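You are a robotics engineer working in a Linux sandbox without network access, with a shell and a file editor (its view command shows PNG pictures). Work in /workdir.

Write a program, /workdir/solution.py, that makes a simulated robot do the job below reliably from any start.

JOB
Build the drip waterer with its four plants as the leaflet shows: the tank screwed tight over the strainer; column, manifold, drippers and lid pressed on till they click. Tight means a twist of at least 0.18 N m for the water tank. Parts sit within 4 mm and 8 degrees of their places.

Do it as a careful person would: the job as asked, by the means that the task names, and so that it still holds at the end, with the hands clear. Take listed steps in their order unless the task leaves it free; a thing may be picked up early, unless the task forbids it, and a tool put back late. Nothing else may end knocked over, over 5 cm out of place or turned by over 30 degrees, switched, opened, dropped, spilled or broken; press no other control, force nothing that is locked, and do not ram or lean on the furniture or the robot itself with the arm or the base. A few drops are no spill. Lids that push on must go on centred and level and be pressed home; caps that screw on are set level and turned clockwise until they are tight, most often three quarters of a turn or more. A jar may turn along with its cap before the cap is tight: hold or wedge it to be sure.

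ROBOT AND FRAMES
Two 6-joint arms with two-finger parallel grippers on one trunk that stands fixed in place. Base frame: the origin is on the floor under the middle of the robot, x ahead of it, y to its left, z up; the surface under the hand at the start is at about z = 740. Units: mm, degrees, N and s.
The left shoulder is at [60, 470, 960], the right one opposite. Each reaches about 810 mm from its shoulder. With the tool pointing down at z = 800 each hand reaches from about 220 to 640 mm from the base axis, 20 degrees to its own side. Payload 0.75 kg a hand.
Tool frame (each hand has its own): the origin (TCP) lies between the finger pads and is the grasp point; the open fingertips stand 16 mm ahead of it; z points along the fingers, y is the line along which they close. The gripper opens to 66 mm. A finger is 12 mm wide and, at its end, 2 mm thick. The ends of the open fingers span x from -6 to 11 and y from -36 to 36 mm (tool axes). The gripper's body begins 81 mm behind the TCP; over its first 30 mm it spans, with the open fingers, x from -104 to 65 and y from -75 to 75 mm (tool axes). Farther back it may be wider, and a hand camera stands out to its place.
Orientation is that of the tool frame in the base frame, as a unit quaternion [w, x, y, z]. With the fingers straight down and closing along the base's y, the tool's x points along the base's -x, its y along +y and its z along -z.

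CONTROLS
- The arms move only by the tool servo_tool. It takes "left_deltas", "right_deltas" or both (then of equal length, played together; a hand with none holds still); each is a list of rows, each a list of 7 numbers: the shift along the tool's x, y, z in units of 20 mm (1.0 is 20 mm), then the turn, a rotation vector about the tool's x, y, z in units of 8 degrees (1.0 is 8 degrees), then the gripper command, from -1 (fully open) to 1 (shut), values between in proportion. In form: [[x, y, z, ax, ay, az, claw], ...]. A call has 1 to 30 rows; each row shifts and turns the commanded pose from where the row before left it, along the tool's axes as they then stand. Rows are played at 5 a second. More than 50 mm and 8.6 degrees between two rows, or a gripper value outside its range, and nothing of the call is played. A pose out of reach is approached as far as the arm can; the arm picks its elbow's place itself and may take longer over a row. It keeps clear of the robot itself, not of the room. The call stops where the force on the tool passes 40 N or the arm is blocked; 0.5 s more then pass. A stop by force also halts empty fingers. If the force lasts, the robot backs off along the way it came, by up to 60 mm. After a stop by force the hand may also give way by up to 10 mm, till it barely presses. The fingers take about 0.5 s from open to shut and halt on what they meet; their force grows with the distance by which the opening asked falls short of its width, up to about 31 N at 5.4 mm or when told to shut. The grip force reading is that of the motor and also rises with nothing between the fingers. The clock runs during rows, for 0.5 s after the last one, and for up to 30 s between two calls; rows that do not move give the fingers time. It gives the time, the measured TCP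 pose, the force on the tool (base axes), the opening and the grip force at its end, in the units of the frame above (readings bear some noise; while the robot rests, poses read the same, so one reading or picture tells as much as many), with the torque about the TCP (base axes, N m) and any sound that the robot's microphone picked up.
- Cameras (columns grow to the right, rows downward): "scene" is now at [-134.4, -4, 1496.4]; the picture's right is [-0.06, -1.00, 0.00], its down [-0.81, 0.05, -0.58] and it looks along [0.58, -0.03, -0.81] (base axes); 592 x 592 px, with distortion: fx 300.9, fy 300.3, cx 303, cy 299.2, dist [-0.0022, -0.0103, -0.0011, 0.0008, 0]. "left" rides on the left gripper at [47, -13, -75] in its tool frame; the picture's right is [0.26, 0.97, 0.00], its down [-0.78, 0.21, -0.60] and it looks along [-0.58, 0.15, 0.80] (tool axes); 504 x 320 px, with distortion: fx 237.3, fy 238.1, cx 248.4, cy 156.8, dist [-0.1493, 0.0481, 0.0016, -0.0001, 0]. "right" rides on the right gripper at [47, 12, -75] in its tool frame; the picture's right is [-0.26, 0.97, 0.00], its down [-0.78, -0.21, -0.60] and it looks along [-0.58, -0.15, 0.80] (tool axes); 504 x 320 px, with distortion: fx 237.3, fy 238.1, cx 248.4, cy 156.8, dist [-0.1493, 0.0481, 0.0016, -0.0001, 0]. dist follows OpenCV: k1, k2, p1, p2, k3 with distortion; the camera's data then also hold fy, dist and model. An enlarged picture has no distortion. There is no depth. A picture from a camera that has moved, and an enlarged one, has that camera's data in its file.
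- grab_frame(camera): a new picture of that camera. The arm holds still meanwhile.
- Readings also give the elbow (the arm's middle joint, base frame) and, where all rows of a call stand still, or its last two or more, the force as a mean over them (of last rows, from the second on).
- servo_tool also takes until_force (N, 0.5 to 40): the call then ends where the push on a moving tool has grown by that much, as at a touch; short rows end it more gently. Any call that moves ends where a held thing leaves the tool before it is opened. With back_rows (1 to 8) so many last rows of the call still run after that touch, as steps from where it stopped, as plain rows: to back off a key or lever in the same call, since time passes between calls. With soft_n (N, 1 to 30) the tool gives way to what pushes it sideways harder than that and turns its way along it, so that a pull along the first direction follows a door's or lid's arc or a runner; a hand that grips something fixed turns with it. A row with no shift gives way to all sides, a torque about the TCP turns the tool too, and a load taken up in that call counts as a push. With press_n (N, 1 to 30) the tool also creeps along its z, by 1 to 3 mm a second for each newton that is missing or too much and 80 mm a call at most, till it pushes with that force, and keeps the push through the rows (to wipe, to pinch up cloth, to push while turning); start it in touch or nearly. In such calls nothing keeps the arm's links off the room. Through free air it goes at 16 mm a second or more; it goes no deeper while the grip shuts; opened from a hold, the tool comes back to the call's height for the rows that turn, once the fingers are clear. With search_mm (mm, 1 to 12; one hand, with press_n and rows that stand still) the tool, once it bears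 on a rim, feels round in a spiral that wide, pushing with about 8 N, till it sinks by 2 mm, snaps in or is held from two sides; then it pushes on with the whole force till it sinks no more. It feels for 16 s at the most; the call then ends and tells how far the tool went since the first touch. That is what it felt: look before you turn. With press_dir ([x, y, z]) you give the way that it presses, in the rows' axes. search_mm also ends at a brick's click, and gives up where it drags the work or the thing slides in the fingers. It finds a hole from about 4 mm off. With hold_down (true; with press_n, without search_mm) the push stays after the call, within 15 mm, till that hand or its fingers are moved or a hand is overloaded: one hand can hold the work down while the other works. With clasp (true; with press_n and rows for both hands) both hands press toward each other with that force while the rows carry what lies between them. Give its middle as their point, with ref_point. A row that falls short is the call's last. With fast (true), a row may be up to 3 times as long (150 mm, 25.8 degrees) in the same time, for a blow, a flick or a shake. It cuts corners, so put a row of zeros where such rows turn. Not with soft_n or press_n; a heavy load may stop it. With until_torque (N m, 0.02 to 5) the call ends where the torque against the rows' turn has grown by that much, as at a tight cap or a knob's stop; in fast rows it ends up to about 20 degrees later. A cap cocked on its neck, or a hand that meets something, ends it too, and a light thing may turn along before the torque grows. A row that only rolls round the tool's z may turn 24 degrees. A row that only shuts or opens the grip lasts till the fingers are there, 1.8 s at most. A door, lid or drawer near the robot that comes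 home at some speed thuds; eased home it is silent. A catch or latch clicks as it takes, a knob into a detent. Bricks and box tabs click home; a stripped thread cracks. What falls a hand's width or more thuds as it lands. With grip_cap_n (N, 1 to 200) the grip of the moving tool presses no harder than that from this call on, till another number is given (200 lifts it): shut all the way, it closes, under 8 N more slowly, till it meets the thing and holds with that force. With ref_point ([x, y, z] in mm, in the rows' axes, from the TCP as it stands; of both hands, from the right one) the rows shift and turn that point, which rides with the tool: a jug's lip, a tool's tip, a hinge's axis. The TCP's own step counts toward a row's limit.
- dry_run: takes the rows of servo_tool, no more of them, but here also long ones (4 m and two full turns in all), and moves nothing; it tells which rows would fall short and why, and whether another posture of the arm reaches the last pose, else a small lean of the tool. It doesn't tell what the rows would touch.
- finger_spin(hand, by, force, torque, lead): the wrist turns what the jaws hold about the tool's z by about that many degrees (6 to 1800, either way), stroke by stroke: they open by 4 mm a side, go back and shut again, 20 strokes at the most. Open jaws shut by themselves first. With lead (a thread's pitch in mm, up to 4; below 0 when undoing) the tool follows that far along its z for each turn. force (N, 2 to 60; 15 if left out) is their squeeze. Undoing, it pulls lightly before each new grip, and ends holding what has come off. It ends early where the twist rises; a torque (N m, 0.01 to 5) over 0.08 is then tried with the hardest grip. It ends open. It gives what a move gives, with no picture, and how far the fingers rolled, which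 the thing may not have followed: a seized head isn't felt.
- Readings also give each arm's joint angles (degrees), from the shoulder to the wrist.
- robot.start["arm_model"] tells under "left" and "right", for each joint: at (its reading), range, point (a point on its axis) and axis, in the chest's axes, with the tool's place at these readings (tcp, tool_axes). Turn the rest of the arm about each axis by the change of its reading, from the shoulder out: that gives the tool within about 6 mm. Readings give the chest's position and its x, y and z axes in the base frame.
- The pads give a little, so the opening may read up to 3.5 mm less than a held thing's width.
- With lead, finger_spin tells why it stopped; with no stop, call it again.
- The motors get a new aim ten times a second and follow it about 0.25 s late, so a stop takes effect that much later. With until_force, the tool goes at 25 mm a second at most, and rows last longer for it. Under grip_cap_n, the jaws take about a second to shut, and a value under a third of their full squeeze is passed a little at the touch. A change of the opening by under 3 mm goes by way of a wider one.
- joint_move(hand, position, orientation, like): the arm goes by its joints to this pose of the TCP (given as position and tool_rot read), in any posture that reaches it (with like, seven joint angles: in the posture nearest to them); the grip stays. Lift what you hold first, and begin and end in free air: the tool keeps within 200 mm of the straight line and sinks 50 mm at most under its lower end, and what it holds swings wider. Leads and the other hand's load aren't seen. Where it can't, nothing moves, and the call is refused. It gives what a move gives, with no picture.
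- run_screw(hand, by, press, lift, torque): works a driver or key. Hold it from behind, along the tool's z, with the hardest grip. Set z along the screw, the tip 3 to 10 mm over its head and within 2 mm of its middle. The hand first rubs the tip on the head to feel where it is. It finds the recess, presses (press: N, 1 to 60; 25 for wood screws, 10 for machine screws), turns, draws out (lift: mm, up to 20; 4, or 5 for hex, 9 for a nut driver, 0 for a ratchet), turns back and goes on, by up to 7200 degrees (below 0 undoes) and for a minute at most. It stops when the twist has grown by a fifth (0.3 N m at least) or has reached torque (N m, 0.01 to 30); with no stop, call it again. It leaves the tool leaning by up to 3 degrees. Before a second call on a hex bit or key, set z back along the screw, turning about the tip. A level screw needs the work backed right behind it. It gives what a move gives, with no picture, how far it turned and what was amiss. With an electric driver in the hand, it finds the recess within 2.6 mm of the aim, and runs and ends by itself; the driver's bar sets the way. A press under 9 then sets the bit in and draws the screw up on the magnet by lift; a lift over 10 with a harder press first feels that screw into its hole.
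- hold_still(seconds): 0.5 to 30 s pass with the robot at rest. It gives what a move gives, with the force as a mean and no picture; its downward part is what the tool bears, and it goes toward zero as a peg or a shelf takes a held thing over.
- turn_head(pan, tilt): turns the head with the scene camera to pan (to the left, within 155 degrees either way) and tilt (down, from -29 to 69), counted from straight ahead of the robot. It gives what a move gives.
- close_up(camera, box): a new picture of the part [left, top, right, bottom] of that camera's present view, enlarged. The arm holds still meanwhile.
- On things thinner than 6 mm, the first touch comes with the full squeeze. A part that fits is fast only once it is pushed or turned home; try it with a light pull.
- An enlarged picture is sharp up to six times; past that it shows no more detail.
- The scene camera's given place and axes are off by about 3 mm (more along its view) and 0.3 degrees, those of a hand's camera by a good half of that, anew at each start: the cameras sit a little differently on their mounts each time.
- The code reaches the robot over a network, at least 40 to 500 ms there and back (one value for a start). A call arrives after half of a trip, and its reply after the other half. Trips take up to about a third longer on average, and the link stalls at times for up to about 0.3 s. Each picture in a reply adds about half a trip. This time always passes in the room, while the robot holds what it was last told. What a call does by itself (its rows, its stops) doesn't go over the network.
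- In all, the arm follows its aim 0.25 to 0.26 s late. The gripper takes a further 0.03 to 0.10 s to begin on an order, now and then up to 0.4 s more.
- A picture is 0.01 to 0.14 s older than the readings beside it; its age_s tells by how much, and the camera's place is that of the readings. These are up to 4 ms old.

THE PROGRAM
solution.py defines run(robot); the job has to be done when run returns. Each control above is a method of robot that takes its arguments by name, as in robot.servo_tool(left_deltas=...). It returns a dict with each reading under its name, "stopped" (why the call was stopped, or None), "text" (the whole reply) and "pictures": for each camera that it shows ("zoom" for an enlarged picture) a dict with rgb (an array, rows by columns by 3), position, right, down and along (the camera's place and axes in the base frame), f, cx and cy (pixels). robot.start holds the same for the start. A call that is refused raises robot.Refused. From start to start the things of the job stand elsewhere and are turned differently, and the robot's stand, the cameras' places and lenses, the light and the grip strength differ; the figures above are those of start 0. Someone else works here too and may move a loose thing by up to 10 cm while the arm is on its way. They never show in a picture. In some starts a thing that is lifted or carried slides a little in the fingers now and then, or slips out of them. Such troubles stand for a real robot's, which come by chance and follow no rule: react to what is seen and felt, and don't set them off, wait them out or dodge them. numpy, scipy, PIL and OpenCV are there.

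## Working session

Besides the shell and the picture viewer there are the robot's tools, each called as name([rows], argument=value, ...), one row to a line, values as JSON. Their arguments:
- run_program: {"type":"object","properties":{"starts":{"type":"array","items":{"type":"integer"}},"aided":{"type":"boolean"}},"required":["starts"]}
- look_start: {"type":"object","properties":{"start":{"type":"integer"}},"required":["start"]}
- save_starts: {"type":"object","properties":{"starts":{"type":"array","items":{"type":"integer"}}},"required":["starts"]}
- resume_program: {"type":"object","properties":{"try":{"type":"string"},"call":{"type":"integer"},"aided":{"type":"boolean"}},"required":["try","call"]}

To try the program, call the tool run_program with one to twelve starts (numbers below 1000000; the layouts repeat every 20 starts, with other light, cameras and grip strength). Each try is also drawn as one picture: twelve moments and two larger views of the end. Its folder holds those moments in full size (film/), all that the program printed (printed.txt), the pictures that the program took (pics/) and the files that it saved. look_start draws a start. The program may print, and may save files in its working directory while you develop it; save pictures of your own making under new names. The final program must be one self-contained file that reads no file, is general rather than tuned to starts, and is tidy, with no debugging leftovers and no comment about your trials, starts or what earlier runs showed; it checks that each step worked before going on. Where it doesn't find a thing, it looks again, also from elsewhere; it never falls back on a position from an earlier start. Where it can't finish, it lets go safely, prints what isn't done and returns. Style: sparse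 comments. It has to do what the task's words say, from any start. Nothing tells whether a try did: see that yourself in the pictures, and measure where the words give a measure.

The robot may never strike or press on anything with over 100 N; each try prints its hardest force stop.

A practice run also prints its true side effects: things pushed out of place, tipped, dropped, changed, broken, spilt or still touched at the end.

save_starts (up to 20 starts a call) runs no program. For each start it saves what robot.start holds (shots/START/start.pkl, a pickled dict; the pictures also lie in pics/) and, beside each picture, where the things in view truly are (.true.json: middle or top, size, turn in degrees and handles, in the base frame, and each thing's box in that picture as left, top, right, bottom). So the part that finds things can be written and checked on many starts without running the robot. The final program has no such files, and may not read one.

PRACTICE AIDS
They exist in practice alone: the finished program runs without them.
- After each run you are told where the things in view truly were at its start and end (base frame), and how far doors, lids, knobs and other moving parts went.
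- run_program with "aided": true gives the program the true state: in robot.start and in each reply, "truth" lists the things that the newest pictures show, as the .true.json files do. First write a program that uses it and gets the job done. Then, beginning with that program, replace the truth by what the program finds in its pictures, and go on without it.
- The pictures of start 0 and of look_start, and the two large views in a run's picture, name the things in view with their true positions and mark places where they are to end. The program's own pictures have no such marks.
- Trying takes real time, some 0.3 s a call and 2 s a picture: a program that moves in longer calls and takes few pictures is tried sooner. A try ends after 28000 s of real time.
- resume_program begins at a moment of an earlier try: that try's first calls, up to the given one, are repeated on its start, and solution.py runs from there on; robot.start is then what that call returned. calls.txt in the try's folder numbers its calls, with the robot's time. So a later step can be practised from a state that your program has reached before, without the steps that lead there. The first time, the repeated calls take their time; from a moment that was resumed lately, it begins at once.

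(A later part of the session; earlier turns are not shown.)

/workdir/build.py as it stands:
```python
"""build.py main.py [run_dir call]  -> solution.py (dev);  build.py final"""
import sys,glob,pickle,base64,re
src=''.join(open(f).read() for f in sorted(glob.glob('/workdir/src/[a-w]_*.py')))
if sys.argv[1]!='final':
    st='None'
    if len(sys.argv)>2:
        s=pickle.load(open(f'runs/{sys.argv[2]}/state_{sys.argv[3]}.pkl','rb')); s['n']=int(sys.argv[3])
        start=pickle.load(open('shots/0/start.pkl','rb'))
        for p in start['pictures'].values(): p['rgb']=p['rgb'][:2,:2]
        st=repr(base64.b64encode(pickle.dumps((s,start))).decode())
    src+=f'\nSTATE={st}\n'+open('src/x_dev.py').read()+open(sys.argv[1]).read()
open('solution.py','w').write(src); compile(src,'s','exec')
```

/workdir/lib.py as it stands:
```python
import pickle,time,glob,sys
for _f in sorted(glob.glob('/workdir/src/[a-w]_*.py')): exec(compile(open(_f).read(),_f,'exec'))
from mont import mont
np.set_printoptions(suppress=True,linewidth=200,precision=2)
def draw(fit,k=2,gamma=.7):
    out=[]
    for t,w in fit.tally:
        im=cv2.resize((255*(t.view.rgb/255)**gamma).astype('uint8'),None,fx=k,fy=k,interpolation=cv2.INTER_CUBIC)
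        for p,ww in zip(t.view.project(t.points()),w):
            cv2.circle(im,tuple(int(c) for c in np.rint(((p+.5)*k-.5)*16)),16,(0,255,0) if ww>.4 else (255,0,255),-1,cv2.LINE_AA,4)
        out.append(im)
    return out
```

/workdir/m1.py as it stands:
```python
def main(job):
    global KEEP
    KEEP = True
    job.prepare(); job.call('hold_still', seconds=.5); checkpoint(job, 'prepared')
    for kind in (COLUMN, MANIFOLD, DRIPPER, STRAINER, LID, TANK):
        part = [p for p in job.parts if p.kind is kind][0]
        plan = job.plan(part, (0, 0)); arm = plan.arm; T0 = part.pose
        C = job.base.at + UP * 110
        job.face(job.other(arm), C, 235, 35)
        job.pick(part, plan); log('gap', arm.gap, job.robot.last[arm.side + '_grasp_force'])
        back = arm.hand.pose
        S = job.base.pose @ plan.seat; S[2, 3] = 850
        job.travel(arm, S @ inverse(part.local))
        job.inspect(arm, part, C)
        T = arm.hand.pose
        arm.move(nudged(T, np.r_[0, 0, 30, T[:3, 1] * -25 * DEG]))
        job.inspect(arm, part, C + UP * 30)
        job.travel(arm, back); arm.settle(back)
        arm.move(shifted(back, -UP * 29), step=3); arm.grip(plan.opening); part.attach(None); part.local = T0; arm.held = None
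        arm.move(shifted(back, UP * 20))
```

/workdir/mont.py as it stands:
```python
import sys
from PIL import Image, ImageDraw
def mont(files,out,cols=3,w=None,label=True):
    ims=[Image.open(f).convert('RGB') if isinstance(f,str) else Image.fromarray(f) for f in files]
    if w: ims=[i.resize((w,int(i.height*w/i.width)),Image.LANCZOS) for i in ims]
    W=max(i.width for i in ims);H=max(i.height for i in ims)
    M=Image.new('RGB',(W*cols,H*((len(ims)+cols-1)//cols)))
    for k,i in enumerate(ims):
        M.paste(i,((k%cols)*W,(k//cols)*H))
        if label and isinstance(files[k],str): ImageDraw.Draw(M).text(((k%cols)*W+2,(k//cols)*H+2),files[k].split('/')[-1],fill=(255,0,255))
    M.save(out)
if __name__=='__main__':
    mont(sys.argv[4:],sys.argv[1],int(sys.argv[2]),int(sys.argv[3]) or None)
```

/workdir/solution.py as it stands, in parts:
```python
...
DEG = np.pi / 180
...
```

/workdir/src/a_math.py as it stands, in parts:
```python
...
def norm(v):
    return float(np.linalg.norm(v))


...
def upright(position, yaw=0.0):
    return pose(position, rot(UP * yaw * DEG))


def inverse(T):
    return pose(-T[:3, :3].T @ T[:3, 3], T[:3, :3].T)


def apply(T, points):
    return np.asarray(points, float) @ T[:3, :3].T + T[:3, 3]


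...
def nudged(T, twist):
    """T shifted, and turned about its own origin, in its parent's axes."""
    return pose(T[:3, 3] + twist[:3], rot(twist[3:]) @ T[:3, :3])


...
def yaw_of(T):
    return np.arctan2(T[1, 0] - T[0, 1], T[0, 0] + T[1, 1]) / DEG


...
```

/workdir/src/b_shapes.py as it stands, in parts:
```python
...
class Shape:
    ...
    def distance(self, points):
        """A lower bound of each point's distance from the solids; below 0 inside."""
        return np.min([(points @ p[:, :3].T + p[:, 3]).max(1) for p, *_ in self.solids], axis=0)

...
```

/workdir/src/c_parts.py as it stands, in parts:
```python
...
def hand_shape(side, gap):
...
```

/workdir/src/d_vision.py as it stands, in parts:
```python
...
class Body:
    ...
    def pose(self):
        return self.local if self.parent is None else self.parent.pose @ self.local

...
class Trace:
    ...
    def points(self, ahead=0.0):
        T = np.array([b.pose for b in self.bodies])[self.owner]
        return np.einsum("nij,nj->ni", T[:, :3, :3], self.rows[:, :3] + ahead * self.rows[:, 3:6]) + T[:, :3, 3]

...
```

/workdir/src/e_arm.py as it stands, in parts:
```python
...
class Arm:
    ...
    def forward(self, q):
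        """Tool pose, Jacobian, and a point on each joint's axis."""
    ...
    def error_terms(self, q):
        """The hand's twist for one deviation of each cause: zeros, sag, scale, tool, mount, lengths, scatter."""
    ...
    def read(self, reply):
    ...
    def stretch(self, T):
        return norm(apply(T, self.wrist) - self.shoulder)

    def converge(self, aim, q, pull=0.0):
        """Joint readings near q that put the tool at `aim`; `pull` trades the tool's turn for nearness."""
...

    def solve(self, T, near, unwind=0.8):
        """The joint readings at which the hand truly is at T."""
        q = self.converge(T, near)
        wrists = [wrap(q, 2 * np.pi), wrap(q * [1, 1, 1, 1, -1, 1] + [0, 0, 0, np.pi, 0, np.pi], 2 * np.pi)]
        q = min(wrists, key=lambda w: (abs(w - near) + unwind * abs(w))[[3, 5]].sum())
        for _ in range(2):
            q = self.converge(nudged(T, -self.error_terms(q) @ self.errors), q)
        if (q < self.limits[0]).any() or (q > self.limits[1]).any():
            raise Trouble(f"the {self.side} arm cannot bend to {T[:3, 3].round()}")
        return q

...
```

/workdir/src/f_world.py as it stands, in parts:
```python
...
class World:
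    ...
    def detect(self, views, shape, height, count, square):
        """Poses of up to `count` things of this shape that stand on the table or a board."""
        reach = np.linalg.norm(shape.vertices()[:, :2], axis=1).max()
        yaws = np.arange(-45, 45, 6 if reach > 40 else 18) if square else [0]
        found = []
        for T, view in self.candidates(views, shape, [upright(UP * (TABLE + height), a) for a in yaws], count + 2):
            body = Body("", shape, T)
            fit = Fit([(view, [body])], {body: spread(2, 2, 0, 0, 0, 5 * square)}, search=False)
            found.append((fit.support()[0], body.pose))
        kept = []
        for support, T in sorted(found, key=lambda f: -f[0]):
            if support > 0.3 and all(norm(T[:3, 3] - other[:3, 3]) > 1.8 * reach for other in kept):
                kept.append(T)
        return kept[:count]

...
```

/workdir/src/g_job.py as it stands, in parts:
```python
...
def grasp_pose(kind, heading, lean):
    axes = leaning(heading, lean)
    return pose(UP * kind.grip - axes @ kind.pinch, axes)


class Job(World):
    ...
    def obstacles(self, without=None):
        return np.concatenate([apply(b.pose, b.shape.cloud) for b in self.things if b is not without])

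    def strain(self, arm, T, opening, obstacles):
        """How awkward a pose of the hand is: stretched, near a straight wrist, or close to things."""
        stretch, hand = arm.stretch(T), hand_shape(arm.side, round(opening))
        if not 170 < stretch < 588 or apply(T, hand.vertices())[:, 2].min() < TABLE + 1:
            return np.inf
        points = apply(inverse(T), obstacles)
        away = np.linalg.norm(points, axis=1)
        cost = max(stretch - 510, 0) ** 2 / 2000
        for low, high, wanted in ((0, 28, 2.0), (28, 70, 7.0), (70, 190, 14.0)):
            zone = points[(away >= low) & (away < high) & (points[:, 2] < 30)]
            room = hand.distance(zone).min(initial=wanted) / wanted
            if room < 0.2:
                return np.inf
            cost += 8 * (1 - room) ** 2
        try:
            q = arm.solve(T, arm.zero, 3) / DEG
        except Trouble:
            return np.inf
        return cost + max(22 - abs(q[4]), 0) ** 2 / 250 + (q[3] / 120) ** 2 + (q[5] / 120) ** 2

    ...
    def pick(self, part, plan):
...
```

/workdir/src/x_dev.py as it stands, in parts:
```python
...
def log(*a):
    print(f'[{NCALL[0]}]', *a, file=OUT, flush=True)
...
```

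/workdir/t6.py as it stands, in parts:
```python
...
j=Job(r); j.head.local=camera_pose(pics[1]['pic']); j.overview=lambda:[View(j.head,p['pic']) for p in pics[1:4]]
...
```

```bash
cd /workdir && sed -i 's/{body: spread(2, 2, 0, 0, 0, 5 \* square)}, search=False)/{body: spread(2, 2, 0, 0, 0, 5 * square)}, search=square)/' src/f_world.py && cat > t7.py <<'E'
exec(open('t6.py').read().split('for b in j.things')[0])
print(yaw_of(j.base.pose))
c=j.parts[0]; c.parent=j.base; c.local=upright([0,0,16])
arm=j.arms[0]; part=j.parts[2]; ob=j.obstacles(part)
for T0 in (part.pose, j.base.pose@upright([70,0,12]), j.base.pose@upright([0,-70,12])):
 for lean in (50,60):
  for h in range(-90,1,10):
    T=T0@grasp_pose(POT,h,lean); P=apply(inverse(T),ob); d=hand_shape('left',60).distance(P); r=np.linalg.norm(P,axis=1)
    print(lean,h,round(arm.stretch(T)),[round(float(d[(r>=a)&(r<b)].min(initial=99)),1) for a,b in((0,28),(28,70),(70,190))],P[d.argmin()].round())
E
python t7.py
```

```text
6.03202486038208
0.03986907951359554
50 -90 404 [99.0, 20.9, 24.9] [ 25. -27.  37.]
50 -80 377 [99.0, 20.7, 26.6] [26. 18. 37.]
50 -70 350 [99.0, 20.8, 26.8] [26. 13. 37.]
50 -60 325 [99.0, 20.8, 27.0] [26. 44. 37.]
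50 -50 302 [99.0, 20.8, 27.5] [26. 22. 37.]
50 -40 283 [99.0, 19.8, 27.5] [-14. -47.  34.]
50 -30 270 [99.0, 20.6, 26.2] [-18. -50.  24.]
50 -20 264 [99.0, 20.8, 27.5] [25. 43. 37.]
50 -10 264 [99.0, 20.8, 27.4] [26. 31. 37.]
50 0 272 [99.0, 20.8, 24.4] [  6. -57.  -4.]
60 -90 410 [99.0, 22.6, 25.8] [27. 42. 39.]
60 -80 380 [99.0, 22.6, 25.7] [27. 33. 38.]
60 -70 350 [99.0, 22.6, 25.9] [27. 43. 38.]
60 -60 321 [99.0, 22.6, 26.7] [ 27. -41.  38.]
60 -50 295 [99.0, 21.5, 25.5] [-16. -46.  38.]
60 -40 273 [99.0, 19.4, 25.6] [-17. -47.  31.]
60 -30 257 [99.0, 21.1, 24.7] [-16. -49.  30.]
60 -20 249 [99.0, 22.7, 26.6] [27. 13. 38.]
60 -10 250 [99.0, 22.6, 26.1] [ 27. -42.  39.]
60 0 260 [99.0, 20.7, 25.0] [  4. -57.  -5.]
50 -90 628 [99.0, 11.3, 16.3] [18. 19. 27.]
50 -80 606 [99.0, 11.5, 11.8] [ 19. -19.  26.]
50 -70 589 [99.0, 6.9, 6.3] [-13. -52. -47.]
50 -60 576 [99.0, -0.3, -0.9] [ -8. -46. -54.]
50 -50 568 [99.0, -8.3, -8.6] [ -3. -39. -60.]
50 -40 566 [99.0, -7.8, -9.8] [ -6. -40. -70.]
50 -30 571 [99.0, -8.4, -9.7] [ -6. -40. -70.]
50 -20 581 [99.0, -2.6, -7.2] [  9. -19. -88.]
50 -10 596 [99.0, 7.6, -9.1] [  7.  -7. -90.]
50 0 615 [99.0, 11.2, -9.1] [  7.   6. -90.]
60 -90 619 [99.0, 12.4, 17.5] [ 19. -22.  28.]
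60 -80 595 [99.0, 12.4, 12.8] [19. 22. 28.]
60 -70 574 [99.0, 7.2, 7.0] [-22. -52. -44.]
60 -60 559 [99.0, 0.1, -0.4] [-18. -46. -51.]
60 -50 550 [99.0, -8.3, -8.4] [-14. -39. -58.]
60 -40 548 [99.0, -7.5, -9.7] [ -6. -40. -71.]
60 -30 553 [99.0, -8.1, -9.5] [ 10. -40. -71.]
60 -20 565 [99.0, -3.3, -7.9] [ 17. -38. -69.]
60 -10 583 [99.0, 6.7, -8.7] [ -6.  -6. -90.]
60 0 605 [99.0, 12.3, -8.5] [ -6.   8. -90.]
50 -90 612 [99.0, 11.3, -9.1] [  7.   6. -90.]
50 -80 594 [99.0, 7.3, -9.1] [  7.   7. -90.]
50 -70 580 [99.0, -0.7, -7.2] [  9.  19. -88.]
50 -60 571 [99.0, -8.4, -9.7] [ -5.  40. -71.]
50 -50 568 [99.0, -8.5, -9.7] [-10.  40. -70.]
50 -40 571 [99.0, -8.3, -8.6] [ -3.  39. -59.]
50 -30 580 [99.0, -0.3, -0.9] [ -8.  46. -54.]
50 -20 594 [99.0, 6.9, 6.3] [-13.  52. -47.]
50 -10 613 [99.0, 11.1, 11.8] [18. 21. 27.]
50 0 635 [99.0, 11.2, 16.3] [18. 24. 27.]
60 -90 602 [99.0, 11.6, -8.5] [ -6.   8. -90.]
60 -80 580 [99.0, 6.7, -8.7] [ -6.   6. -90.]
60 -70 564 [99.0, -3.8, -7.9] [ 17.  38. -69.]
60 -60 553 [99.0, -8.0, -9.6] [ -8.  40. -68.]
60 -50 550 [99.0, -8.2, -9.4] [ -1.  39. -70.]
60 -40 553 [99.0, -8.3, -8.2] [ -9.  38. -54.]
60 -30 564 [99.0, 0.1, -0.4] [-18.  46. -51.]
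60 -20 580 [99.0, 7.2, 7.0] [-22.  52. -44.]
60 -10 602 [99.0, 12.4, 12.8] [ 19. -22.  28.]
60 0 628 [99.0, 12.6, 17.5] [ 19. -21.  28.]
```

```bash
cd /workdir && python - <<'E'
s=open('src/e_arm.py').read()
a=s.index('    def solve(self'); b=s.index('        if (q < self.limits[0])')
s=s[:a]+'''    def postures(self, T):
        """The two elbow-up sets of readings for a tool pose, in closed form."""
        upper, fore = self.points[2] - self.shoulder, self.points[4] - self.points[2]
        a, b = norm(upper), norm(fore)

        def angles(v):
            c = min(norm(v), a + b - 0.1)
            rise = np.arctan2(v[2], norm(v[:2])) + np.arccos((a * a + c * c - b * b) / (2 * a * c))
            return np.array([np.arctan2(v[1], v[0]) * self.axes[0, 2], -rise, np.arccos((c * c - a * a - b * b) / (2 * a * b))])

        q = self.zero[:3] + angles(apply(T, self.wrist) - self.shoulder) - angles(upper + fore)
        straight, J, _ = self.forward(np.r_[q, 0, 0, 0])
        roll, pitch, spin = J[3:, 3:].T
        frame = np.c_[roll, pitch, np.cross(roll, pitch)]
        M = frame.T @ T[:3, :3] @ straight[:3, :3].T @ frame
        return [np.r_[q, np.arctan2(s * M[1, 0], -s * M[2, 0]), s * np.arccos(np.clip(M[0, 0], -1, 1)),
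                      np.arctan2(s * M[0, 1], s * M[0, 2]) * (roll @ spin)] for s in (1, -1)]

    def solve(self, T, near, unwind=0.8):
        """The joint readings at which the hand truly is at T."""
        q = min(self.postures(T), key=lambda w: (abs(w - near) + unwind * abs(w))[[3, 5]].sum())
        for _ in range(3):
            aim = nudged(T, -self.error_terms(q) @ self.errors)
            q = min(self.postures(aim), key=lambda w: norm(w - q))
        q = self.converge(aim, q)
'''+s[b:]
open('src/e_arm.py','w').write(s)
E
python t6.py | tail -13
```

```text
column left [497. 197. 816.] head -3 lean 55 str 382 cost 0.5 [ 71. -35. -40.] [524. -13. 821.] head -90 lean 55 str 563 cost 2.3 [ 64.  49. -93.] 0.2
pot left [456. 357. 791.] head -20 lean 60 str 249 cost 0.0 [ -8. -53.   1.] [521. -83. 795.] head -20 lean 60 str 580 cost 5.4 [-70.  35.  88.] 0.8
pot left [451. 278. 791.] head -30 lean 60 str 272 cost 0.0 [ -7. -49.   2.] [593. -10. 795.] head -70 lean 60 str 574 cost 5.0 [ 73.  32. -91.] 0.6
pot left [556. 349. 791.] head -10 lean 60 str 345 cost 0.0 [  8. -38.  -4.] [452. -11. 795.] head -50 lean 60 str 452 cost 0.0 [  3. -21.  -2.] 0.8
pot left [550. 270. 791.] head -20 lean 60 str 363 cost 0.0 [  5. -35.  -2.] [521.  58. 795.] head -40 lean 60 str 450 cost 0.0 [  6. -21.  -4.] 0.7
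manifold right [ 551. -375.  795.] head 26 lean 45 str 366 cost 0.4 [-56. -18.  39.] [520. -16. 883.] head 30 lean 45 str 515 cost 0.2 [-32.  25.  43.] 0.6
dripper right [ 395. -372.  797.] head 0 lean 50 str 209 cost 0.7 [ 33. -42.  -7.] [589. -16. 883.] head 30 lean 50 str 550 cost 1.1 [-27.  23.  33.] 0.9
dripper right [ 398. -324.  797.] head 20 lean 50 str 219 cost 0.2 [  7. -39.  -2.] [521.  52. 883.] head 60 lean 50 str 550 cost 0.9 [ 29.  24. -36.] 1.0
dripper right [ 404. -274.  798.] head 20 lean 40 str 270 cost 0.3 [ 31. -18. -19.] [522. -87. 884.] head 60 lean 40 str 489 cost 0.3 [ 34.  30. -51.] 1.0
dripper right [ 407. -224.  798.] head 20 lean 40 str 304 cost 0.6 [ 53. -17. -35.] [452. -16. 884.] head 40 lean 40 str 480 cost 0.2 [-19.  23.  27.] 1.1
strainer right [ 394. -422.  801.] head -10 lean 40 str 219 cost 0.3 [ 46. -25. -20.] [522. -16. 898.] head 40 lean 40 str 528 cost 0.9 [-7. 31. 10.] 0.7
tank right [ 619. -237.  802.] head 10 lean 40 str 482 cost 0.4 [-39.  16.  50.] [524. -14. 918.] head 40 lean 40 str 534 cost 0.3 [-6. 34. 10.] 0.3
lid right [ 496. -231.  782.] head 30 lean 45 str 358 cost 0.5 [ -5. -15.   3.] [521. -17. 967.] head 50 lean 45 str 528 cost 0.8 [  9.  32. -13.] 0.6
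```

```bash
cd /workdir && sed -i 's/cost = max(stretch - 510, 0) \*\* 2 \/ 2000/cost = max(stretch - 510, 260 - stretch, 0) ** 2 \/ 2000/' src/g_job.py && python build.py m1.py
```

```text
(no output)
```

run_program(starts=[0])

```text
start 0: the program ran to its end; ended at 193 s after 86 calls; force stops 1, the hardest at 40 N; side effects: drip cross is still touched; picture: runs/008_start0/film.png
truly, at the start (base frame, mm): potted jade plant middle [479.0, 347.0, 783.0], turned -89.0 degrees; potted jade plant middle [480.0, 267.0, 783.0], turned -89.0 degrees; potted jade plant middle [579.0, 348.0, 783.0], turned -89.0 degrees; potted jade plant middle [580.0, 268.0, 783.0], turned -89.0 degrees; yellow strainer middle [411.0, -424.0, 778.0], turned -84.0 degrees; square column middle [531.0, 192.0, 797.0], turned -89.0 degrees; cross manifold middle [558.0, -348.0, 768.0], turned -84.0 degrees; red dripper middle [390.0, -225.0, 772.0], turned -84.0 degrees; red dripper middle [395.0, -275.0, 772.0], turned -84.0 degrees; red dripper middle [400.0, -324.0, 772.0], turned -84.0 degrees; red dripper middle [405.0, -374.0, 772.0], turned -84.0 degrees; water tank middle [599.0, -203.0, 789.0], turned -84.0 degrees; tank lid middle [479.0, -216.0, 763.0], turned -84.0 degrees; waterer parts board middle [510.0, -313.0, 758.0], turned -84.0 degrees; waterer base middle [525.0, -15.0, 757.0], turned -90.0 degrees; waterer pot board middle [530.0, 267.0, 754.0], turned -89.0 degrees
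truly, at the end (base frame, mm): potted jade plant middle [478.0, 347.0, 783.0], turned -90.0 degrees; potted jade plant middle [479.0, 267.0, 783.0], turned -90.0 degrees; potted jade plant middle [578.0, 347.0, 783.0], turned -90.0 degrees; potted jade plant middle [579.0, 267.0, 783.0], turned -90.0 degrees; yellow strainer middle [411.0, -424.0, 778.0], turned -84.0 degrees; square column middle [530.0, 191.0, 797.0], turned -89.0 degrees; cross manifold middle [524.0, 92.0, 950.0], turned -76.0 degrees; red dripper middle [390.0, -225.0, 772.0], turned -84.0 degrees; red dripper middle [395.0, -275.0, 772.0], turned -84.0 degrees; red dripper middle [400.0, -324.0, 772.0], turned -84.0 degrees; red dripper middle [405.0, -374.0, 772.0], turned -84.0 degrees; water tank middle [599.0, -203.0, 789.0], turned -84.0 degrees; tank lid middle [479.0, -216.0, 763.0], turned -84.0 degrees; waterer base middle [525.0, -15.0, 757.0], turned -90.0 degrees; waterer pot board middle [529.0, 267.0, 754.0], turned -90.0 degrees; waterer leaflet middle [839.0, -10.0, 873.0], turned -96.0 degrees
arm.settle(back)
                           ~~~~~~~~~~^^^^^^
  File "solution.py", line 838, in settle
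    self.move(T, step=10)
    ~~~~~~~~~^^^^^^^^^^^^
  File "solution.py", line 829, in move
    self.follow(self.path_through(poses, step), free)
    ~~~~~~~~~~~^^^^^^^^^^^^^^^^^^^^^^^^^^^^^^^^^^^^^^
  File "solution.py", line 1179, in follow
    try: return _follow(self, path, *a, **k)
                ~~~~~~~^^^^^^^^^^^^^^^^^^^^^
  File "solution.py", line 796, in follow
    raise Trouble(f"the {self.side} arm was stopped on its way")
<run_path>.Trouble: the right arm was stopped on its way
```

```bash
cd /workdir; cut -c1-260 runs/008_start0/log.txt | head -90
```

```text
[1]   mv l 17 [ 338.3  469.9 1009. ] err [-1.7 -0.1 -1. ][-0.7  0.3 -0.1] q [ -0. -14. 115.   1.  79.  -1.] F [ 4. -0.  3.] gap 66.1
[2]   mv r 10 [ 340.4 -470.6 1010.2] err [ 0.4 -0.5  0.2][ 0.5 -0.   0.2] q [ -0. -14. 115.   0.  79.  -1.] F [7. 0. 1.] gap 66.1
[8] FIT1 0.3s scene:0.86 scene:0.87 scene:0.81 | board[-4.1 -0.8  0. ][0.  0.  0.1](0.86/466,0.79/188,0.00/0) board[-3.3  0.4  0. ][0.  0.  0.1](0.00/0,0.76/222,0.82/805) base[-3.4  0.1  0. ][ 0.  0. -0.](0.00/0,0.93/810,0.00/0) scene[0. 0. 1.][0.  0.2 0. ]
[9]   mv l 19 [401.9  76.9 870.2] err [-0.6  0.2  0.1][0.1 0.1 0.1] q [49. 27. 91. -2. 42.  4.] F [-7.  9. -2.] gap 66.1
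[14] FIT2 0.2s left:0.77 | left hand[ 3.   3.5 -3.9][1.5 0.5 0. ]
[15]   mv l 10 [440.6 277.5 895.5] err [-2.  -2.8 -0.8][-0.3  0.1 -0.4] q [27. 18. 97.  1. 63.  3.] F [-0. -1. -3.] gap 66.1
[16] FIT3 0.2s left:0.73 | left hand[-0.  -0.7  1.4][-0.2  0.1 -0.1]
[17]   mv l 15 [460.5  -7.1 842.5] err [ 0.2 -1.6 -0.4][ 0. -0.  0.] q [ 56.  46.  64. -25.  47.  54.] F [ 3. -5.  1.] gap 66.1
[18] FIT4 0.2s left:0.85 | left hand[0.9 0.1 1.7][ 0.1 -0.4 -0. ]
[19]   mv l 25 [ 339.   470.2 1010.1] err [-1.   0.2  0.1][-0.8  0.2 -0.1] q [ -1. -15. 116.   1.  78.  -1.] F [ 7. -2.  2.] gap 66.1
[20]   mv r 18 [ 401.3 -102.8  870.8] err [ 0.4 -1.1  0.5][-0.2 -0.4  0.1] q [48. 24. 97. -2. 39.  5.] F [-6. -7. -1.] gap 66.1
[25] FIT5 0.2s right:0.81 | right hand[ 2.6  0.2 -1. ][-0.3  0.8 -1.5]
[26]   mv r 10 [ 421.1 -315.2  898. ] err [0.6 3.2 2. ][ 0.2 -0.4  0.2] q [ 23.  12. 106.   0.  61.   2.] F [ 1.  1. -4.] gap 65.8
[27] FIT6 0.2s right:0.77 | right hand[ 0.3  0.2 -0.6][-0.2 -0.2 -0.1]
[28]   mv r 15 [497.7 -77.  839.6] err [ 0.  -0.6 -1.9][-0.1  0.2 -0.1] q [ 36.  40.  78.  29.  42. -58.] F [-0. -0.  2.] gap 65.8
[29] FIT7 0.2s right:0.82 | right hand[-0.5  1.4 -0.2][0.  0.5 0.3]
[30]   mv r 22 [ 340.9 -470.8 1009.6] err [ 0.9 -0.8 -0.4][ 0.5 -0.1  0. ] q [ -1. -15. 115.   1.  79.  -3.] F [ 3.  0. -3.] gap 65.8
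[31] CHECKPOINT prepared
[31] PLAN column left ['[530. 193. 816.] head 2 lean 60 str 412 cost 0.5', '[526. -12. 821.] head -90 lean 60 str 561 cost 2.5'] 0.1s wall 52
[32]   mv r 18 [420.9 -90.3 913.3] err [0.9 0.6 0.6][-0.4 -0.3  0.3] q [ 47.  17. 103.  -5.  24.   5.] F [-2. -4. -2.] gap 65.8
[33]   mv l 18 [514.4 200.4 888.4] err [1.8 7.6 8.3][ 0.9 -1.8  1.9] q [ 46.  26. 110. -97.  41. 129.] F [-5.  7.  1.] gap 36.0
[35] FIT8 0.3s left:0.84 scene:0.57 | column[-0.1 -0.2  0.1][-0.1 -0.  -0.6](0.76/94,0.66/16) left hand[ 1.4 -0.5  0.5][-0.3 -0.1  0.1]
[36]   mv l 9 [527.8 188.2 822. ] err [-2.  -5.1 -0.1][-0.2  0.3 -0.6] q [  44.   36.  107. -107.   38.  139.] F [-2.  1.  1.] gap 36.0
[37]   mv l 4 [528.  192.7 814. ] err [-1.8 -0.7 -2.1][ 0.2  0.2 -0.3] q [  44.   38.  107. -109.   39.  141.] F [-0. -2.  1.] gap 36.0
[38]   mv l 1 [529.5 190.9 816.2] err [-0.1 -2.4  0.3][-0.6  0.2 -0.3] q [  44.   37.  107. -109.   38.  142.] F [-0.  1. -2.] gap 36.0
[39]   mv l 1 [528.5 191.2 814.9] err [-1.3 -1.9 -1.2][-0.3  0.2 -0.1] q [  44.   37.  107. -109.   38.  142.] F [ 3. -3. -4.] gap 36.0
[40]   mv l 1 [528.9 191.8 814.7] err [-0.8 -1.4 -1.3][-0.4  0.5  0.1] q [  44.   37.  107. -108.   37.  142.] F [-4.  4. -2.] gap 36.0
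[41]   mv l 1 [530.2 192.7 815.4] err [ 0.4 -0.7 -0.7][-0.3  0.1 -0.2] q [  44.   37.  107. -109.   38.  141.] F [-2.  2.  2.] gap 36.0
[43]   mv l 14 [528.8 192.4 842.3] err [-1.2 -0.5 -2.9][-0.5  0.8  0.2] q [  44.   33.  107. -103.   36.  135.] F [ 3.  0. -4.] gap 21.0
[43] gap 21.0 31.2
[44]   mv l 22 [524.7 -12.2 910.5] err [-1.4  0.3 -3.9][ 0.2  0.5 -0.3] q [  34.   51.   56. -116.  -55.   92.] F [10. -6.  1.] gap 21.0
[47] FIT9 0.6s left:0.69 right:0.83 scene:0.86 | column[ 0.4  0.  -0. ][0.2 0.3 0.3](0.77/113,0.67/159,0.75/194) base[-0.2 -0.1  0. ][ 0.  0. -0.](0.00/0,0.89/473,0.88/892) left hand[-0.6 -0.1 -1.7][ 0.2 -0.   0.1] right hand[-0.3 -0.4 -0.7][ 0.2 -0.1 -0.1]
[48]   mv l 6 [522.1 -13.  936. ] err [-1.8 -0.7 -2.9][-0.2  0.7 -0.2] q [ 32.  53.  65. -80. -62.  63.] F [ 2. -1. -0.] gap 21.0
[51] FIT10 0.4s left:0.86 right:0.78 scene:0.87 | column[ 0.1  0.  -0.1][-0.7  0.1 -0.5](0.86/113,0.63/180,0.78/216) base[0.1 0.  0. ][0. 0. 0.](0.00/0,0.88/257,0.89/773) left hand[-0.8 -0.3  0.1][ 0.  -0.  -0.2] right hand[ 0.1  0.2 -0.3][ 0.1 -0.1 -0.1]
[53]   mv l 44 [532.3 200.  850.1] err [3.6 7.6 7.7][ 1.  -2.1  2. ] q [  44.   33.  107. -102.   39.  134.] F [-0. -2. -0.] gap 21.0
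[54]   mv l 2 [527.1 190.8 840.9] err [-1.7 -1.6 -1.4][-0.2  0.4 -0.4] q [  44.   33.  108. -103.   36.  135.] F [-2.  2. -0.] gap 21.0
[55]   mv l 1 [527.6 190.7 841.5] err [-1.  -1.6 -0.7][-0.3  0.2  0.1] q [  44.   33.  107. -102.   36.  135.] F [ 1. -1. -3.] gap 21.0
[56]   mv l 1 [528.  191.9 841.7] err [-0.6 -0.3 -0.5][-0.2  0.1  0.2] q [  44.   33.  107. -102.   36.  135.] F [-1.  0. -3.] gap 21.0
[57]   mv l 1 [529.3 192.1 843.4] err [ 0.5 -0.3  1.1][-0.1 -0.2 -0. ] q [  44.   33.  107. -103.   36.  135.] F [-4.  5.  3.] gap 21.0
[58]   mv l 1 [528.8 192.9 842.5] err [0.  0.5 0.1][-0.2  0.2  0.4] q [  44.   33.  107. -102.   36.  134.] F [-0.  0. -0.] gap 21.0
[59]   mv l 13 [529.3 191.8 815.1] err [ 0.5 -0.6  1.7][ 0.4 -0.3  0. ] q [  44.   37.  107. -107.   38.  140.] F [-2.  0.  1.] gap 21.0
[61]   mv l 3 [528.6 191.5 862.2] err [-0.2 -0.9 -0.1][-0.5  0.3  0.3] q [ 44.  30. 107. -98.  36. 130.] F [ 2. -1. -4.] gap 36.0
[61] PLAN manifold right ['[ 557. -349.  795.] head 36 lean 45 str 385 cost 0.6', '[523. -16. 883.] head 30 lean 45 str 517 cost 0.2'] 0.5s wall 109
[62]   mv l 19 [423.1  66.  914.1] err [-0.9  0.9 -0.2][0.2 0.5 0.1] q [49. 20. 98. -2. 26.  5.] F [ 1. -0. -1.] gap 36.0
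[63]   mv r 16 [ 543.1 -353.4  836.7] err [-2.2  4.1 -0.9][0.6 0.6 0.4] q [  4.  24. 116. -89. -23.  64.] F [-5.  1.  0.] gap 43.8
[65] FIT11 0.3s right:0.79 scene:0.78 | manifold[ 0.6 -0.4 -0.7][-0.  -0.1 -0. ](0.74/379,0.77/661) right hand[ 1.1  0.3 -0. ][ 0.1  0.1 -0. ]
[66]   mv r 6 [ 557.2 -346.6  802.9] err [-0.   2.9  2.1][0.7 0.1 0.1] q [  5.  31. 114. -76. -23.  51.] F [-4. -2.  2.] gap 43.8
[67]   mv r 4 [ 557.1 -347.6  793.8] err [-0.2  1.9 -0.9][ 0.3  0.2 -0.2] q [  6.  32. 114. -73. -23.  48.] F [ 2. -1. -0.] gap 43.8
[68]   mv r 1 [ 557.2 -347.8  794.1] err [-0.   1.6 -0.5][ 0.4  0.  -0.3] q [  6.  32. 114. -72. -23.  48.] F [10.  1. -5.] gap 43.8
[69]   mv r 1 [ 556.7 -347.9  794.7] err [-0.6  1.5  0. ][ 0.3  0.2 -0.3] q [  6.  32. 114. -72. -23.  48.] F [ 2.  1. -5.] gap 43.8
[70]   mv r 1 [ 556.1 -347.6  794.5] err [-1.2  1.9 -0.2][0.  0.2 0.3] q [  6.  32. 114. -74. -23.  48.] F [-5.  2. -1.] gap 43.8
[71]   mv r 1 [ 556.6 -348.4  795.1] err [-0.6  0.9  0.3][ 0.2  0.1 -0. ] q [  5.  32. 114. -74. -23.  49.] F [-4.  3. -0.] gap 43.8
[72]   mv r 1 [ 557.2 -349.8  795.2] err [-0.  -0.4  0.4][ 0.4  0.2 -0.3] q [  5.  32. 114. -74. -23.  49.] F [-1.  0.  3.] gap 43.8
[74]   mv r 13 [ 557.7 -350.1  823.9] err [ 0.1 -0.4 -1.6][ 0.2  0.3 -0.4] q [  5.  28. 114. -85. -22.  61.] F [ 6.  1. -6.] gap 28.0
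[74] gap 28.0 30.9
[75]   mv r 20 [522.3 -19.7 896.1] err [-0.6 -3.2 -1.4][-0.5  0.3 -0.4] q [ 48.  38.  75. -30.  26.  40.] F [-7. -9. -2.] gap 28.0
[78] FIT12 0.6s right:0.74 left:0.77 scene:0.87 | manifold[-0.7 -0.4  0.2][-0.1 -0.3 -0.2](0.73/433,0.67/213,0.86/195) base[-0.2 -0.1  0. ][ 0.  0. -0.](0.86/71,0.84/452,0.88/730) left hand[-1.   0.3 -0.9][ 0.  -0.  -0.1] right hand[1.  0.4 0.7][-0.  -0.1 -0.1
[79] !! servo_tool None ["right hand out of reach, approached as far as the arm can: row 8 (row 8: the arm can't take that pose from this posture; short by 1.0 mm and 4.0 degrees)"] 
[79]   mv r 13 [524.5 -21.7 907.4] err [  1.3  -2.5 -19.5][-2.9 15.  10.6] q [ 44.  34.  87. -14.   2.  20.] F [13. 16. -7.] gap 28.0
[82] FIT13 0.6s right:0.70 left:0.76 scene:0.87 | manifold[ 0.1  0.  -0. ][-0.1  0.   0. ](0.71/432,0.66/222,0.85/383) base[0.1 0.1 0. ][0. 0. 0.](0.57/3,0.88/245,0.88/628) left hand[0.1 0.4 0.2][-0.  0. -0.] right hand[-0.8  0.2 -0.2][-0.2  0.   0. ]
[83] !! servo_tool None ["right hand out of reach, approached as far as the arm can: row 1 (row 1: the arm can't take that pose from this posture; short by 4.0 mm and 6.0 degrees)"] 
[83]   mv r 21 [523.5 -22.  907.4] err [-34.2 328.1  83.5][10.5 -5.4  3.3] q [ 44.  34.  87. -14.   2.  20.] F [12. 16. -7.] gap 28.0
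[84] !! servo_tool None ['right hand out of reach, approached as far as the arm can: row 4 (row 4: the arm would meet the other arm; short by 28.0 mm and 1.0 degrees)'] 
[85]   mv r 45 [527.9 -59.6 894.2] err [-29.7 290.6  70.2][10.6 -2.1  4.7] q [ 39.  32.  92.  71.   5. -67.] F [ 12.   8. -12.] gap 27.6
[86] !! servo_tool stopped in row 6 (right hand): the force on the tool passed its limit at 40 N (the readings are from after the stop) (hand on the other arm); the commanded pose is now the measured one ['right hand out of reach, approached as far as the arm 
[86]   mv r 40 [518.6  84.6 975.5] err [-39.1 434.8 151.6][13.3 -6.5  5.7] q [ 52.  44.  57. -12.  20.  21.] F [ 3.  4. -0.] gap 27.6
[86] Traceback (most recent call last):
  File "solution.py", line 1221, in run
    main(job)
    ~~~~^^^^^
  File "solution.py", line 1242, in main
    job.travel(arm, back); arm.settle(back)
                           ~~~~~~~~~~^^^^^^
  File "solution.py", line 838, in settle
    self.move(T, step=10)
    ~~~~~~~~~^^^^^^^^^^^^
  File "solution.py", line 829, in move
    self.follow(self.path_through(poses, step), free)
    ~~~~~~~~~~~^^^^^^^^^^^^^^^^^^^^^^^^^^^^^^^^^^^^^^
  File "solution.py", line 1179, in follow
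    try: return _follow(self, path, *a, **k)
                ~~~~~~~^^^^^^^^^^^^^^^^^^^^^
  File "solution.py", line 796, in follow
    raise Trouble(f"the {self.side} arm was stopped on its way")
<run_path>.Trouble: the right arm was stopped on its way

[86] END wall 152 cpu 13
```

```bash
cd /workdir && cat > t8.py <<'E'
from lib import *
C=pickle.load(open(sys.argv[1]+'/calls.pkl','rb'))
for side in ('left','right'):
  for s,q0,aim,q,trim in C[:-4]:
    if s==side: print(s[0],((aim-q0)/DEG).round(1),((q-aim)/DEG).round(2),(trim[[0,1,2,4],0]/DEG).round(2),(trim[[0,1,2,4],1]/DEG).round(2))
E
python t8.py runs/008_start0 | sed 's/  */ /g'; python mont.py v/a.png 1 1700 runs/008_start0/fit008.jpg runs/008_start0/fit009.jpg runs/008_start0/fit012.jpg
```

```text
l [-60.1 -27.8 44.8 -0.1 -17.6 -60. ] [-0.47 -0.07 0.27 0.69 0.12 -0.69] [-0.15 -0.05 0.11 0.05] [-0.14 0.05 -0.1 0.04]
l [ 49.9 41.1 -23.7 -2.5 -37.7 5.1] [ 0.04 -0.04 0. -0.03 0.19 0.12] [-0.14 -0.06 0.11 0.1 ] [-0.15 0.06 -0.1 0.08]
l [-22.8 -8.6 5.5 2.1 22. -0.8] [ 0.33 -0.05 0.25 0.29 -0.25 -0.24] [-0.04 -0.09 0.2 0. ] [-0.06 0.04 -0.03 0.16]
l [ 29.2 27.8 -32.4 -26.2 -16.5 51. ] [ 0.09 0.36 -0.6 0.02 0.26 -0. ] [-0.02 0.04 -0.02 0.08] [-0.08 -0.05 0.14 0.21]
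l [-56.2 -61.2 51.7 25.7 30.9 -53.8] [-0.64 -0.07 0.04 0.84 0.21 -0.87] [-0.18 0.01 0. 0.15] [-0.2 -0.08 0.16 0.16]
l [ 46.5 42.1 -6. 81.4 -119.1 -50.3] [ 0.05 -0.5 0.15 -179.67 82.34 180. ] [-0.17 -0.18 0.05 0.4 ] [-0.21 0.06 0.18 0.31]
l [ -1.9 10. -2.8 -10.7 -2.8 11. ] [ 0.47 -0.01 -0.26 0.4 -0.41 -0.36] [-0.05 -0.18 -0.04 0.25] [-0.13 0.06 0.14 0.41]
l [-0.5 0.9 0.1 -1.3 0.7 1.5] [ 0.18 0.15 0.19 -0.2 0.03 0.13] [-0.01 -0.12 0.05 0.26] [-0.1 0.03 0.07 0.41]
l [-0.2 -0.1 -0.1 0. 0. 0. ] [ 0. -0.09 -0.05 -0.4 -0.58 0.59] [-0.01 -0.16 0.03 0.26] [-0.1 -0.01 0.06 0.41]
l [-0.2 -0.1 0.2 0. 0. 0. ] [ 0.2 0.09 -0.03 0.08 -0.2 0.32] [ 0.03 -0.13 0.02 0.26] [-0.08 0.02 0.07 0.41]
l [-0.2 -0.2 0.1 0. 0. 0. ] [ 0.09 0.04 -0.19 0.67 -0.47 -0.22] [ 0.04 -0.12 0.02 0.26] [-0.07 0.03 0.07 0.41]
l [ 0.1 0.2 -0.1 -0.2 1.2 -0.8] [-0.11 0.05 -0.02 -0.42 -0.38 0.41] [ 0.02 -0.11 0.02 0.16] [-0.05 0.02 0.07 0.46]
l [-0. -4.5 0.5 4.7 -1.1 -6. ] [-0.01 0.1 -0.07 0.77 -0.64 -0.1 ] [ 0.02 -0.11 0.02 0.16] [-0.05 0.02 0.07 0.46]
l [ -9.9 17.5 -51. -12.9 -90.9 -42.8] [-0.04 0.39 -0.08 0.02 -0.47 0.05] [-0. 0. 0. 0.02] [-0.04 -0.04 0.06 0.37]
l [ -2.3 1.4 8.2 35.2 -6.6 -28.6] [ 0.1 0.3 0.14 0.32 -0.32 0.19] [ 0.02 0.11 0.05 -0.1 ] [-0.02 -0.08 0.03 0.32]
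l [ 12.1 -19.5 42.7 157.5 22.3 -108.9] [ -0. -0.16 -0.09 -179.74 78.92 179.93] [0.02 0.03 0.03 0.15] [-0.02 -0.05 0.02 0.43]
l [-0. 0.1 0.1 -0.3 -3. 0.1] [ 0.09 -0.06 0.15 -0.01 -0.56 0.1 ] [ 0.02 0. 0.09 -0.06] [-0.02 -0.04 -0.02 0.34]
l [-0.2 -0.1 -0.1 0. 0. 0. ] [ 0.21 0.09 -0.12 0.39 -0.02 0.09] [ 0.1 0.07 0.09 -0.06] [ 0.03 0.02 -0.02 0.34]
l [-0.2 -0.1 0. 0. 0. 0. ] [ 0.09 0.03 -0.02 0.3 -0. 0.08] [ 0.12 0.07 0.09 -0.06] [ 0.04 0.02 -0.02 0.34]
l [ 0. 0.1 0. -0.7 0.6 -0.3] [-0.02 -0.07 -0.05 -0.11 0.02 0.09] [ 0.11 0.06 0.09 -0.05] [ 0.04 0.04 -0.02 0.33]
l [0. 0.1 0.1 0. 0. 0. ] [-0.01 -0.04 -0.09 0.59 0. -0.21] [ 0.11 0.05 0.05 -0.05] [0.04 0.04 0. 0.33]
l [ 0. 4.4 -0.5 -5.1 1. 6. ] [ 0.13 -0.04 -0.2 0.39 0.33 -0.68] [ 0.11 0.04 -0.01 0.04] [ 0.04 0.05 -0.05 0.27]
l [ -0.1 -7.1 0.8 7.9 -1.8 -10.2] [ 0.05 -0. -0.23 0.75 -0.2 -0.13] [ 0.13 0.04 -0.07 -0.02] [ 0.05 0.05 -0.01 0.23]
l [ 5.1 -9.8 -9.6 95.9 -9.9 -124.9] [-0.06 -0.06 -0.05 0.45 0.54 -0.25] [ 0.11 0.01 -0.08 0.13] [ 0.06 0.06 -0.02 0.14]
r [-35.7 -18.3 22.7 0.1 -5. -35.6] [-0.43 0.05 -0.08 0.46 0.01 -0.7 ] [-0.14 0.02 -0.03 0. ] [-0.12 0.02 0.03 0. ]
r [ 48. 38. -18. -2.2 -39.6 5.2] [ 0.02 -0.17 0.22 -0.55 -0.14 0.22] [-0.14 -0.05 0.06 -0.04] [-0.13 0.09 0.11 -0.03]
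r [-24.8 -11. 9.3 2.6 21.1 -2.9] [ 0.41 -0.13 -0.22 -0.03 -0.09 0.19] [-0.01 -0.1 -0. -0.07] [-0.02 0.06 0.08 0. ]
r [ 12.5 27.3 -28.3 28.8 -19. -60.6] [-0.05 0.2 -0.02 -0.01 0.04 0.11] [-0.03 -0.03 -0.02 -0.06] [-0.01 0.01 0.09 0.01]
r [-36.1 -54.8 37.9 -28.4 37.1 56.1] [-0.56 0.14 -0.06 0.55 -0.13 -0.68] [-0.17 0.03 -0.03 -0.1 ] [-0.11 0.05 0.09 0.04]
r [ 48.1 31.9 -11.9 -4.9 -55.1 7.2] [ 0.09 0.13 -0.34 -0.69 0.27 0.18] [-0.14 0.08 -0.14 -0.02] [-0.13 0.02 0.03 0.09]
r [-43.3 6.8 13.2 -83.5 -46.4 58.2] [ 0.28 0.08 0.03 -0.7 -0.58 1.07] [-0.08 0.11 -0.13 -0.21] [-0.16 0. 0.02 0.21]
r [ 0.8 6.9 -2.6 13.3 0.8 -13.7] [ 0.15 -0.15 -0.1 -0.57 -0.44 1.06] [-0.05 0.06 -0.17 -0.34] [-0.18 0.03 -0.01 0.14]
r [-0.2 1.1 0. 2.6 0.2 -3.3] [ 0.23 0.17 -0.08 0.21 0.01 0.34] [ 0.03 0.12 -0.17 -0.33] [-0.12 0. -0.01 0.13]
r [-0.2 -0.2 0.1 0. 0. 0. ] [ 0.21 0.13 0.06 1.13 -0.07 -0.55] [ 0.09 0.18 -0.14 -0.33] [-0.08 0.06 -0.02 0.13]
r [-0.2 -0.1 0.1 0. 0. 0. ] [ 0.2 -0.04 0.06 0.12 0.03 0.5 ] [ 0.13 0.17 -0.13 -0.33] [-0.05 0.05 -0.04 0.13]
r [-0.2 0. -0.3 -1.5 0. -0.3] [ 0.2 -0.03 0.05 -0.5 -0.03 0.46] [ 0.16 0.17 -0.11 -0.33] [-0.03 0.05 -0.02 0.13]
r [-0.2 0. -0.1 0. 0. 0. ] [ 0.08 -0.07 0.06 -0.16 -0.08 0.43] [ 0.17 0.17 -0.1 -0.33] [-0.02 0.05 -0.01 0.13]
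r [-0.1 0.1 -0.1 0. 0. 0. ] [-0.12 -0.04 0.02 -0.18 -0.21 0.61] [ 0.16 0.16 -0.1 -0.33] [-0.03 0.06 -0.01 0.13]
r [ -0. -4.6 0.1 -10.9 0.8 11.7] [-0.05 0.23 -0.09 -0.04 0.01 0.5 ] [ 0.16 0.16 -0.1 -0.33] [-0.03 0.06 -0.01 0.13]
r [ 43.3 10.8 -38.5 55. 47.4 -21.8] [-0.08 -0.21 0.4 -0.03 0.48 0.1 ] [ 0.14 0.1 -0.01 -0.19] [-0.02 0.08 0.03 0.06]
```

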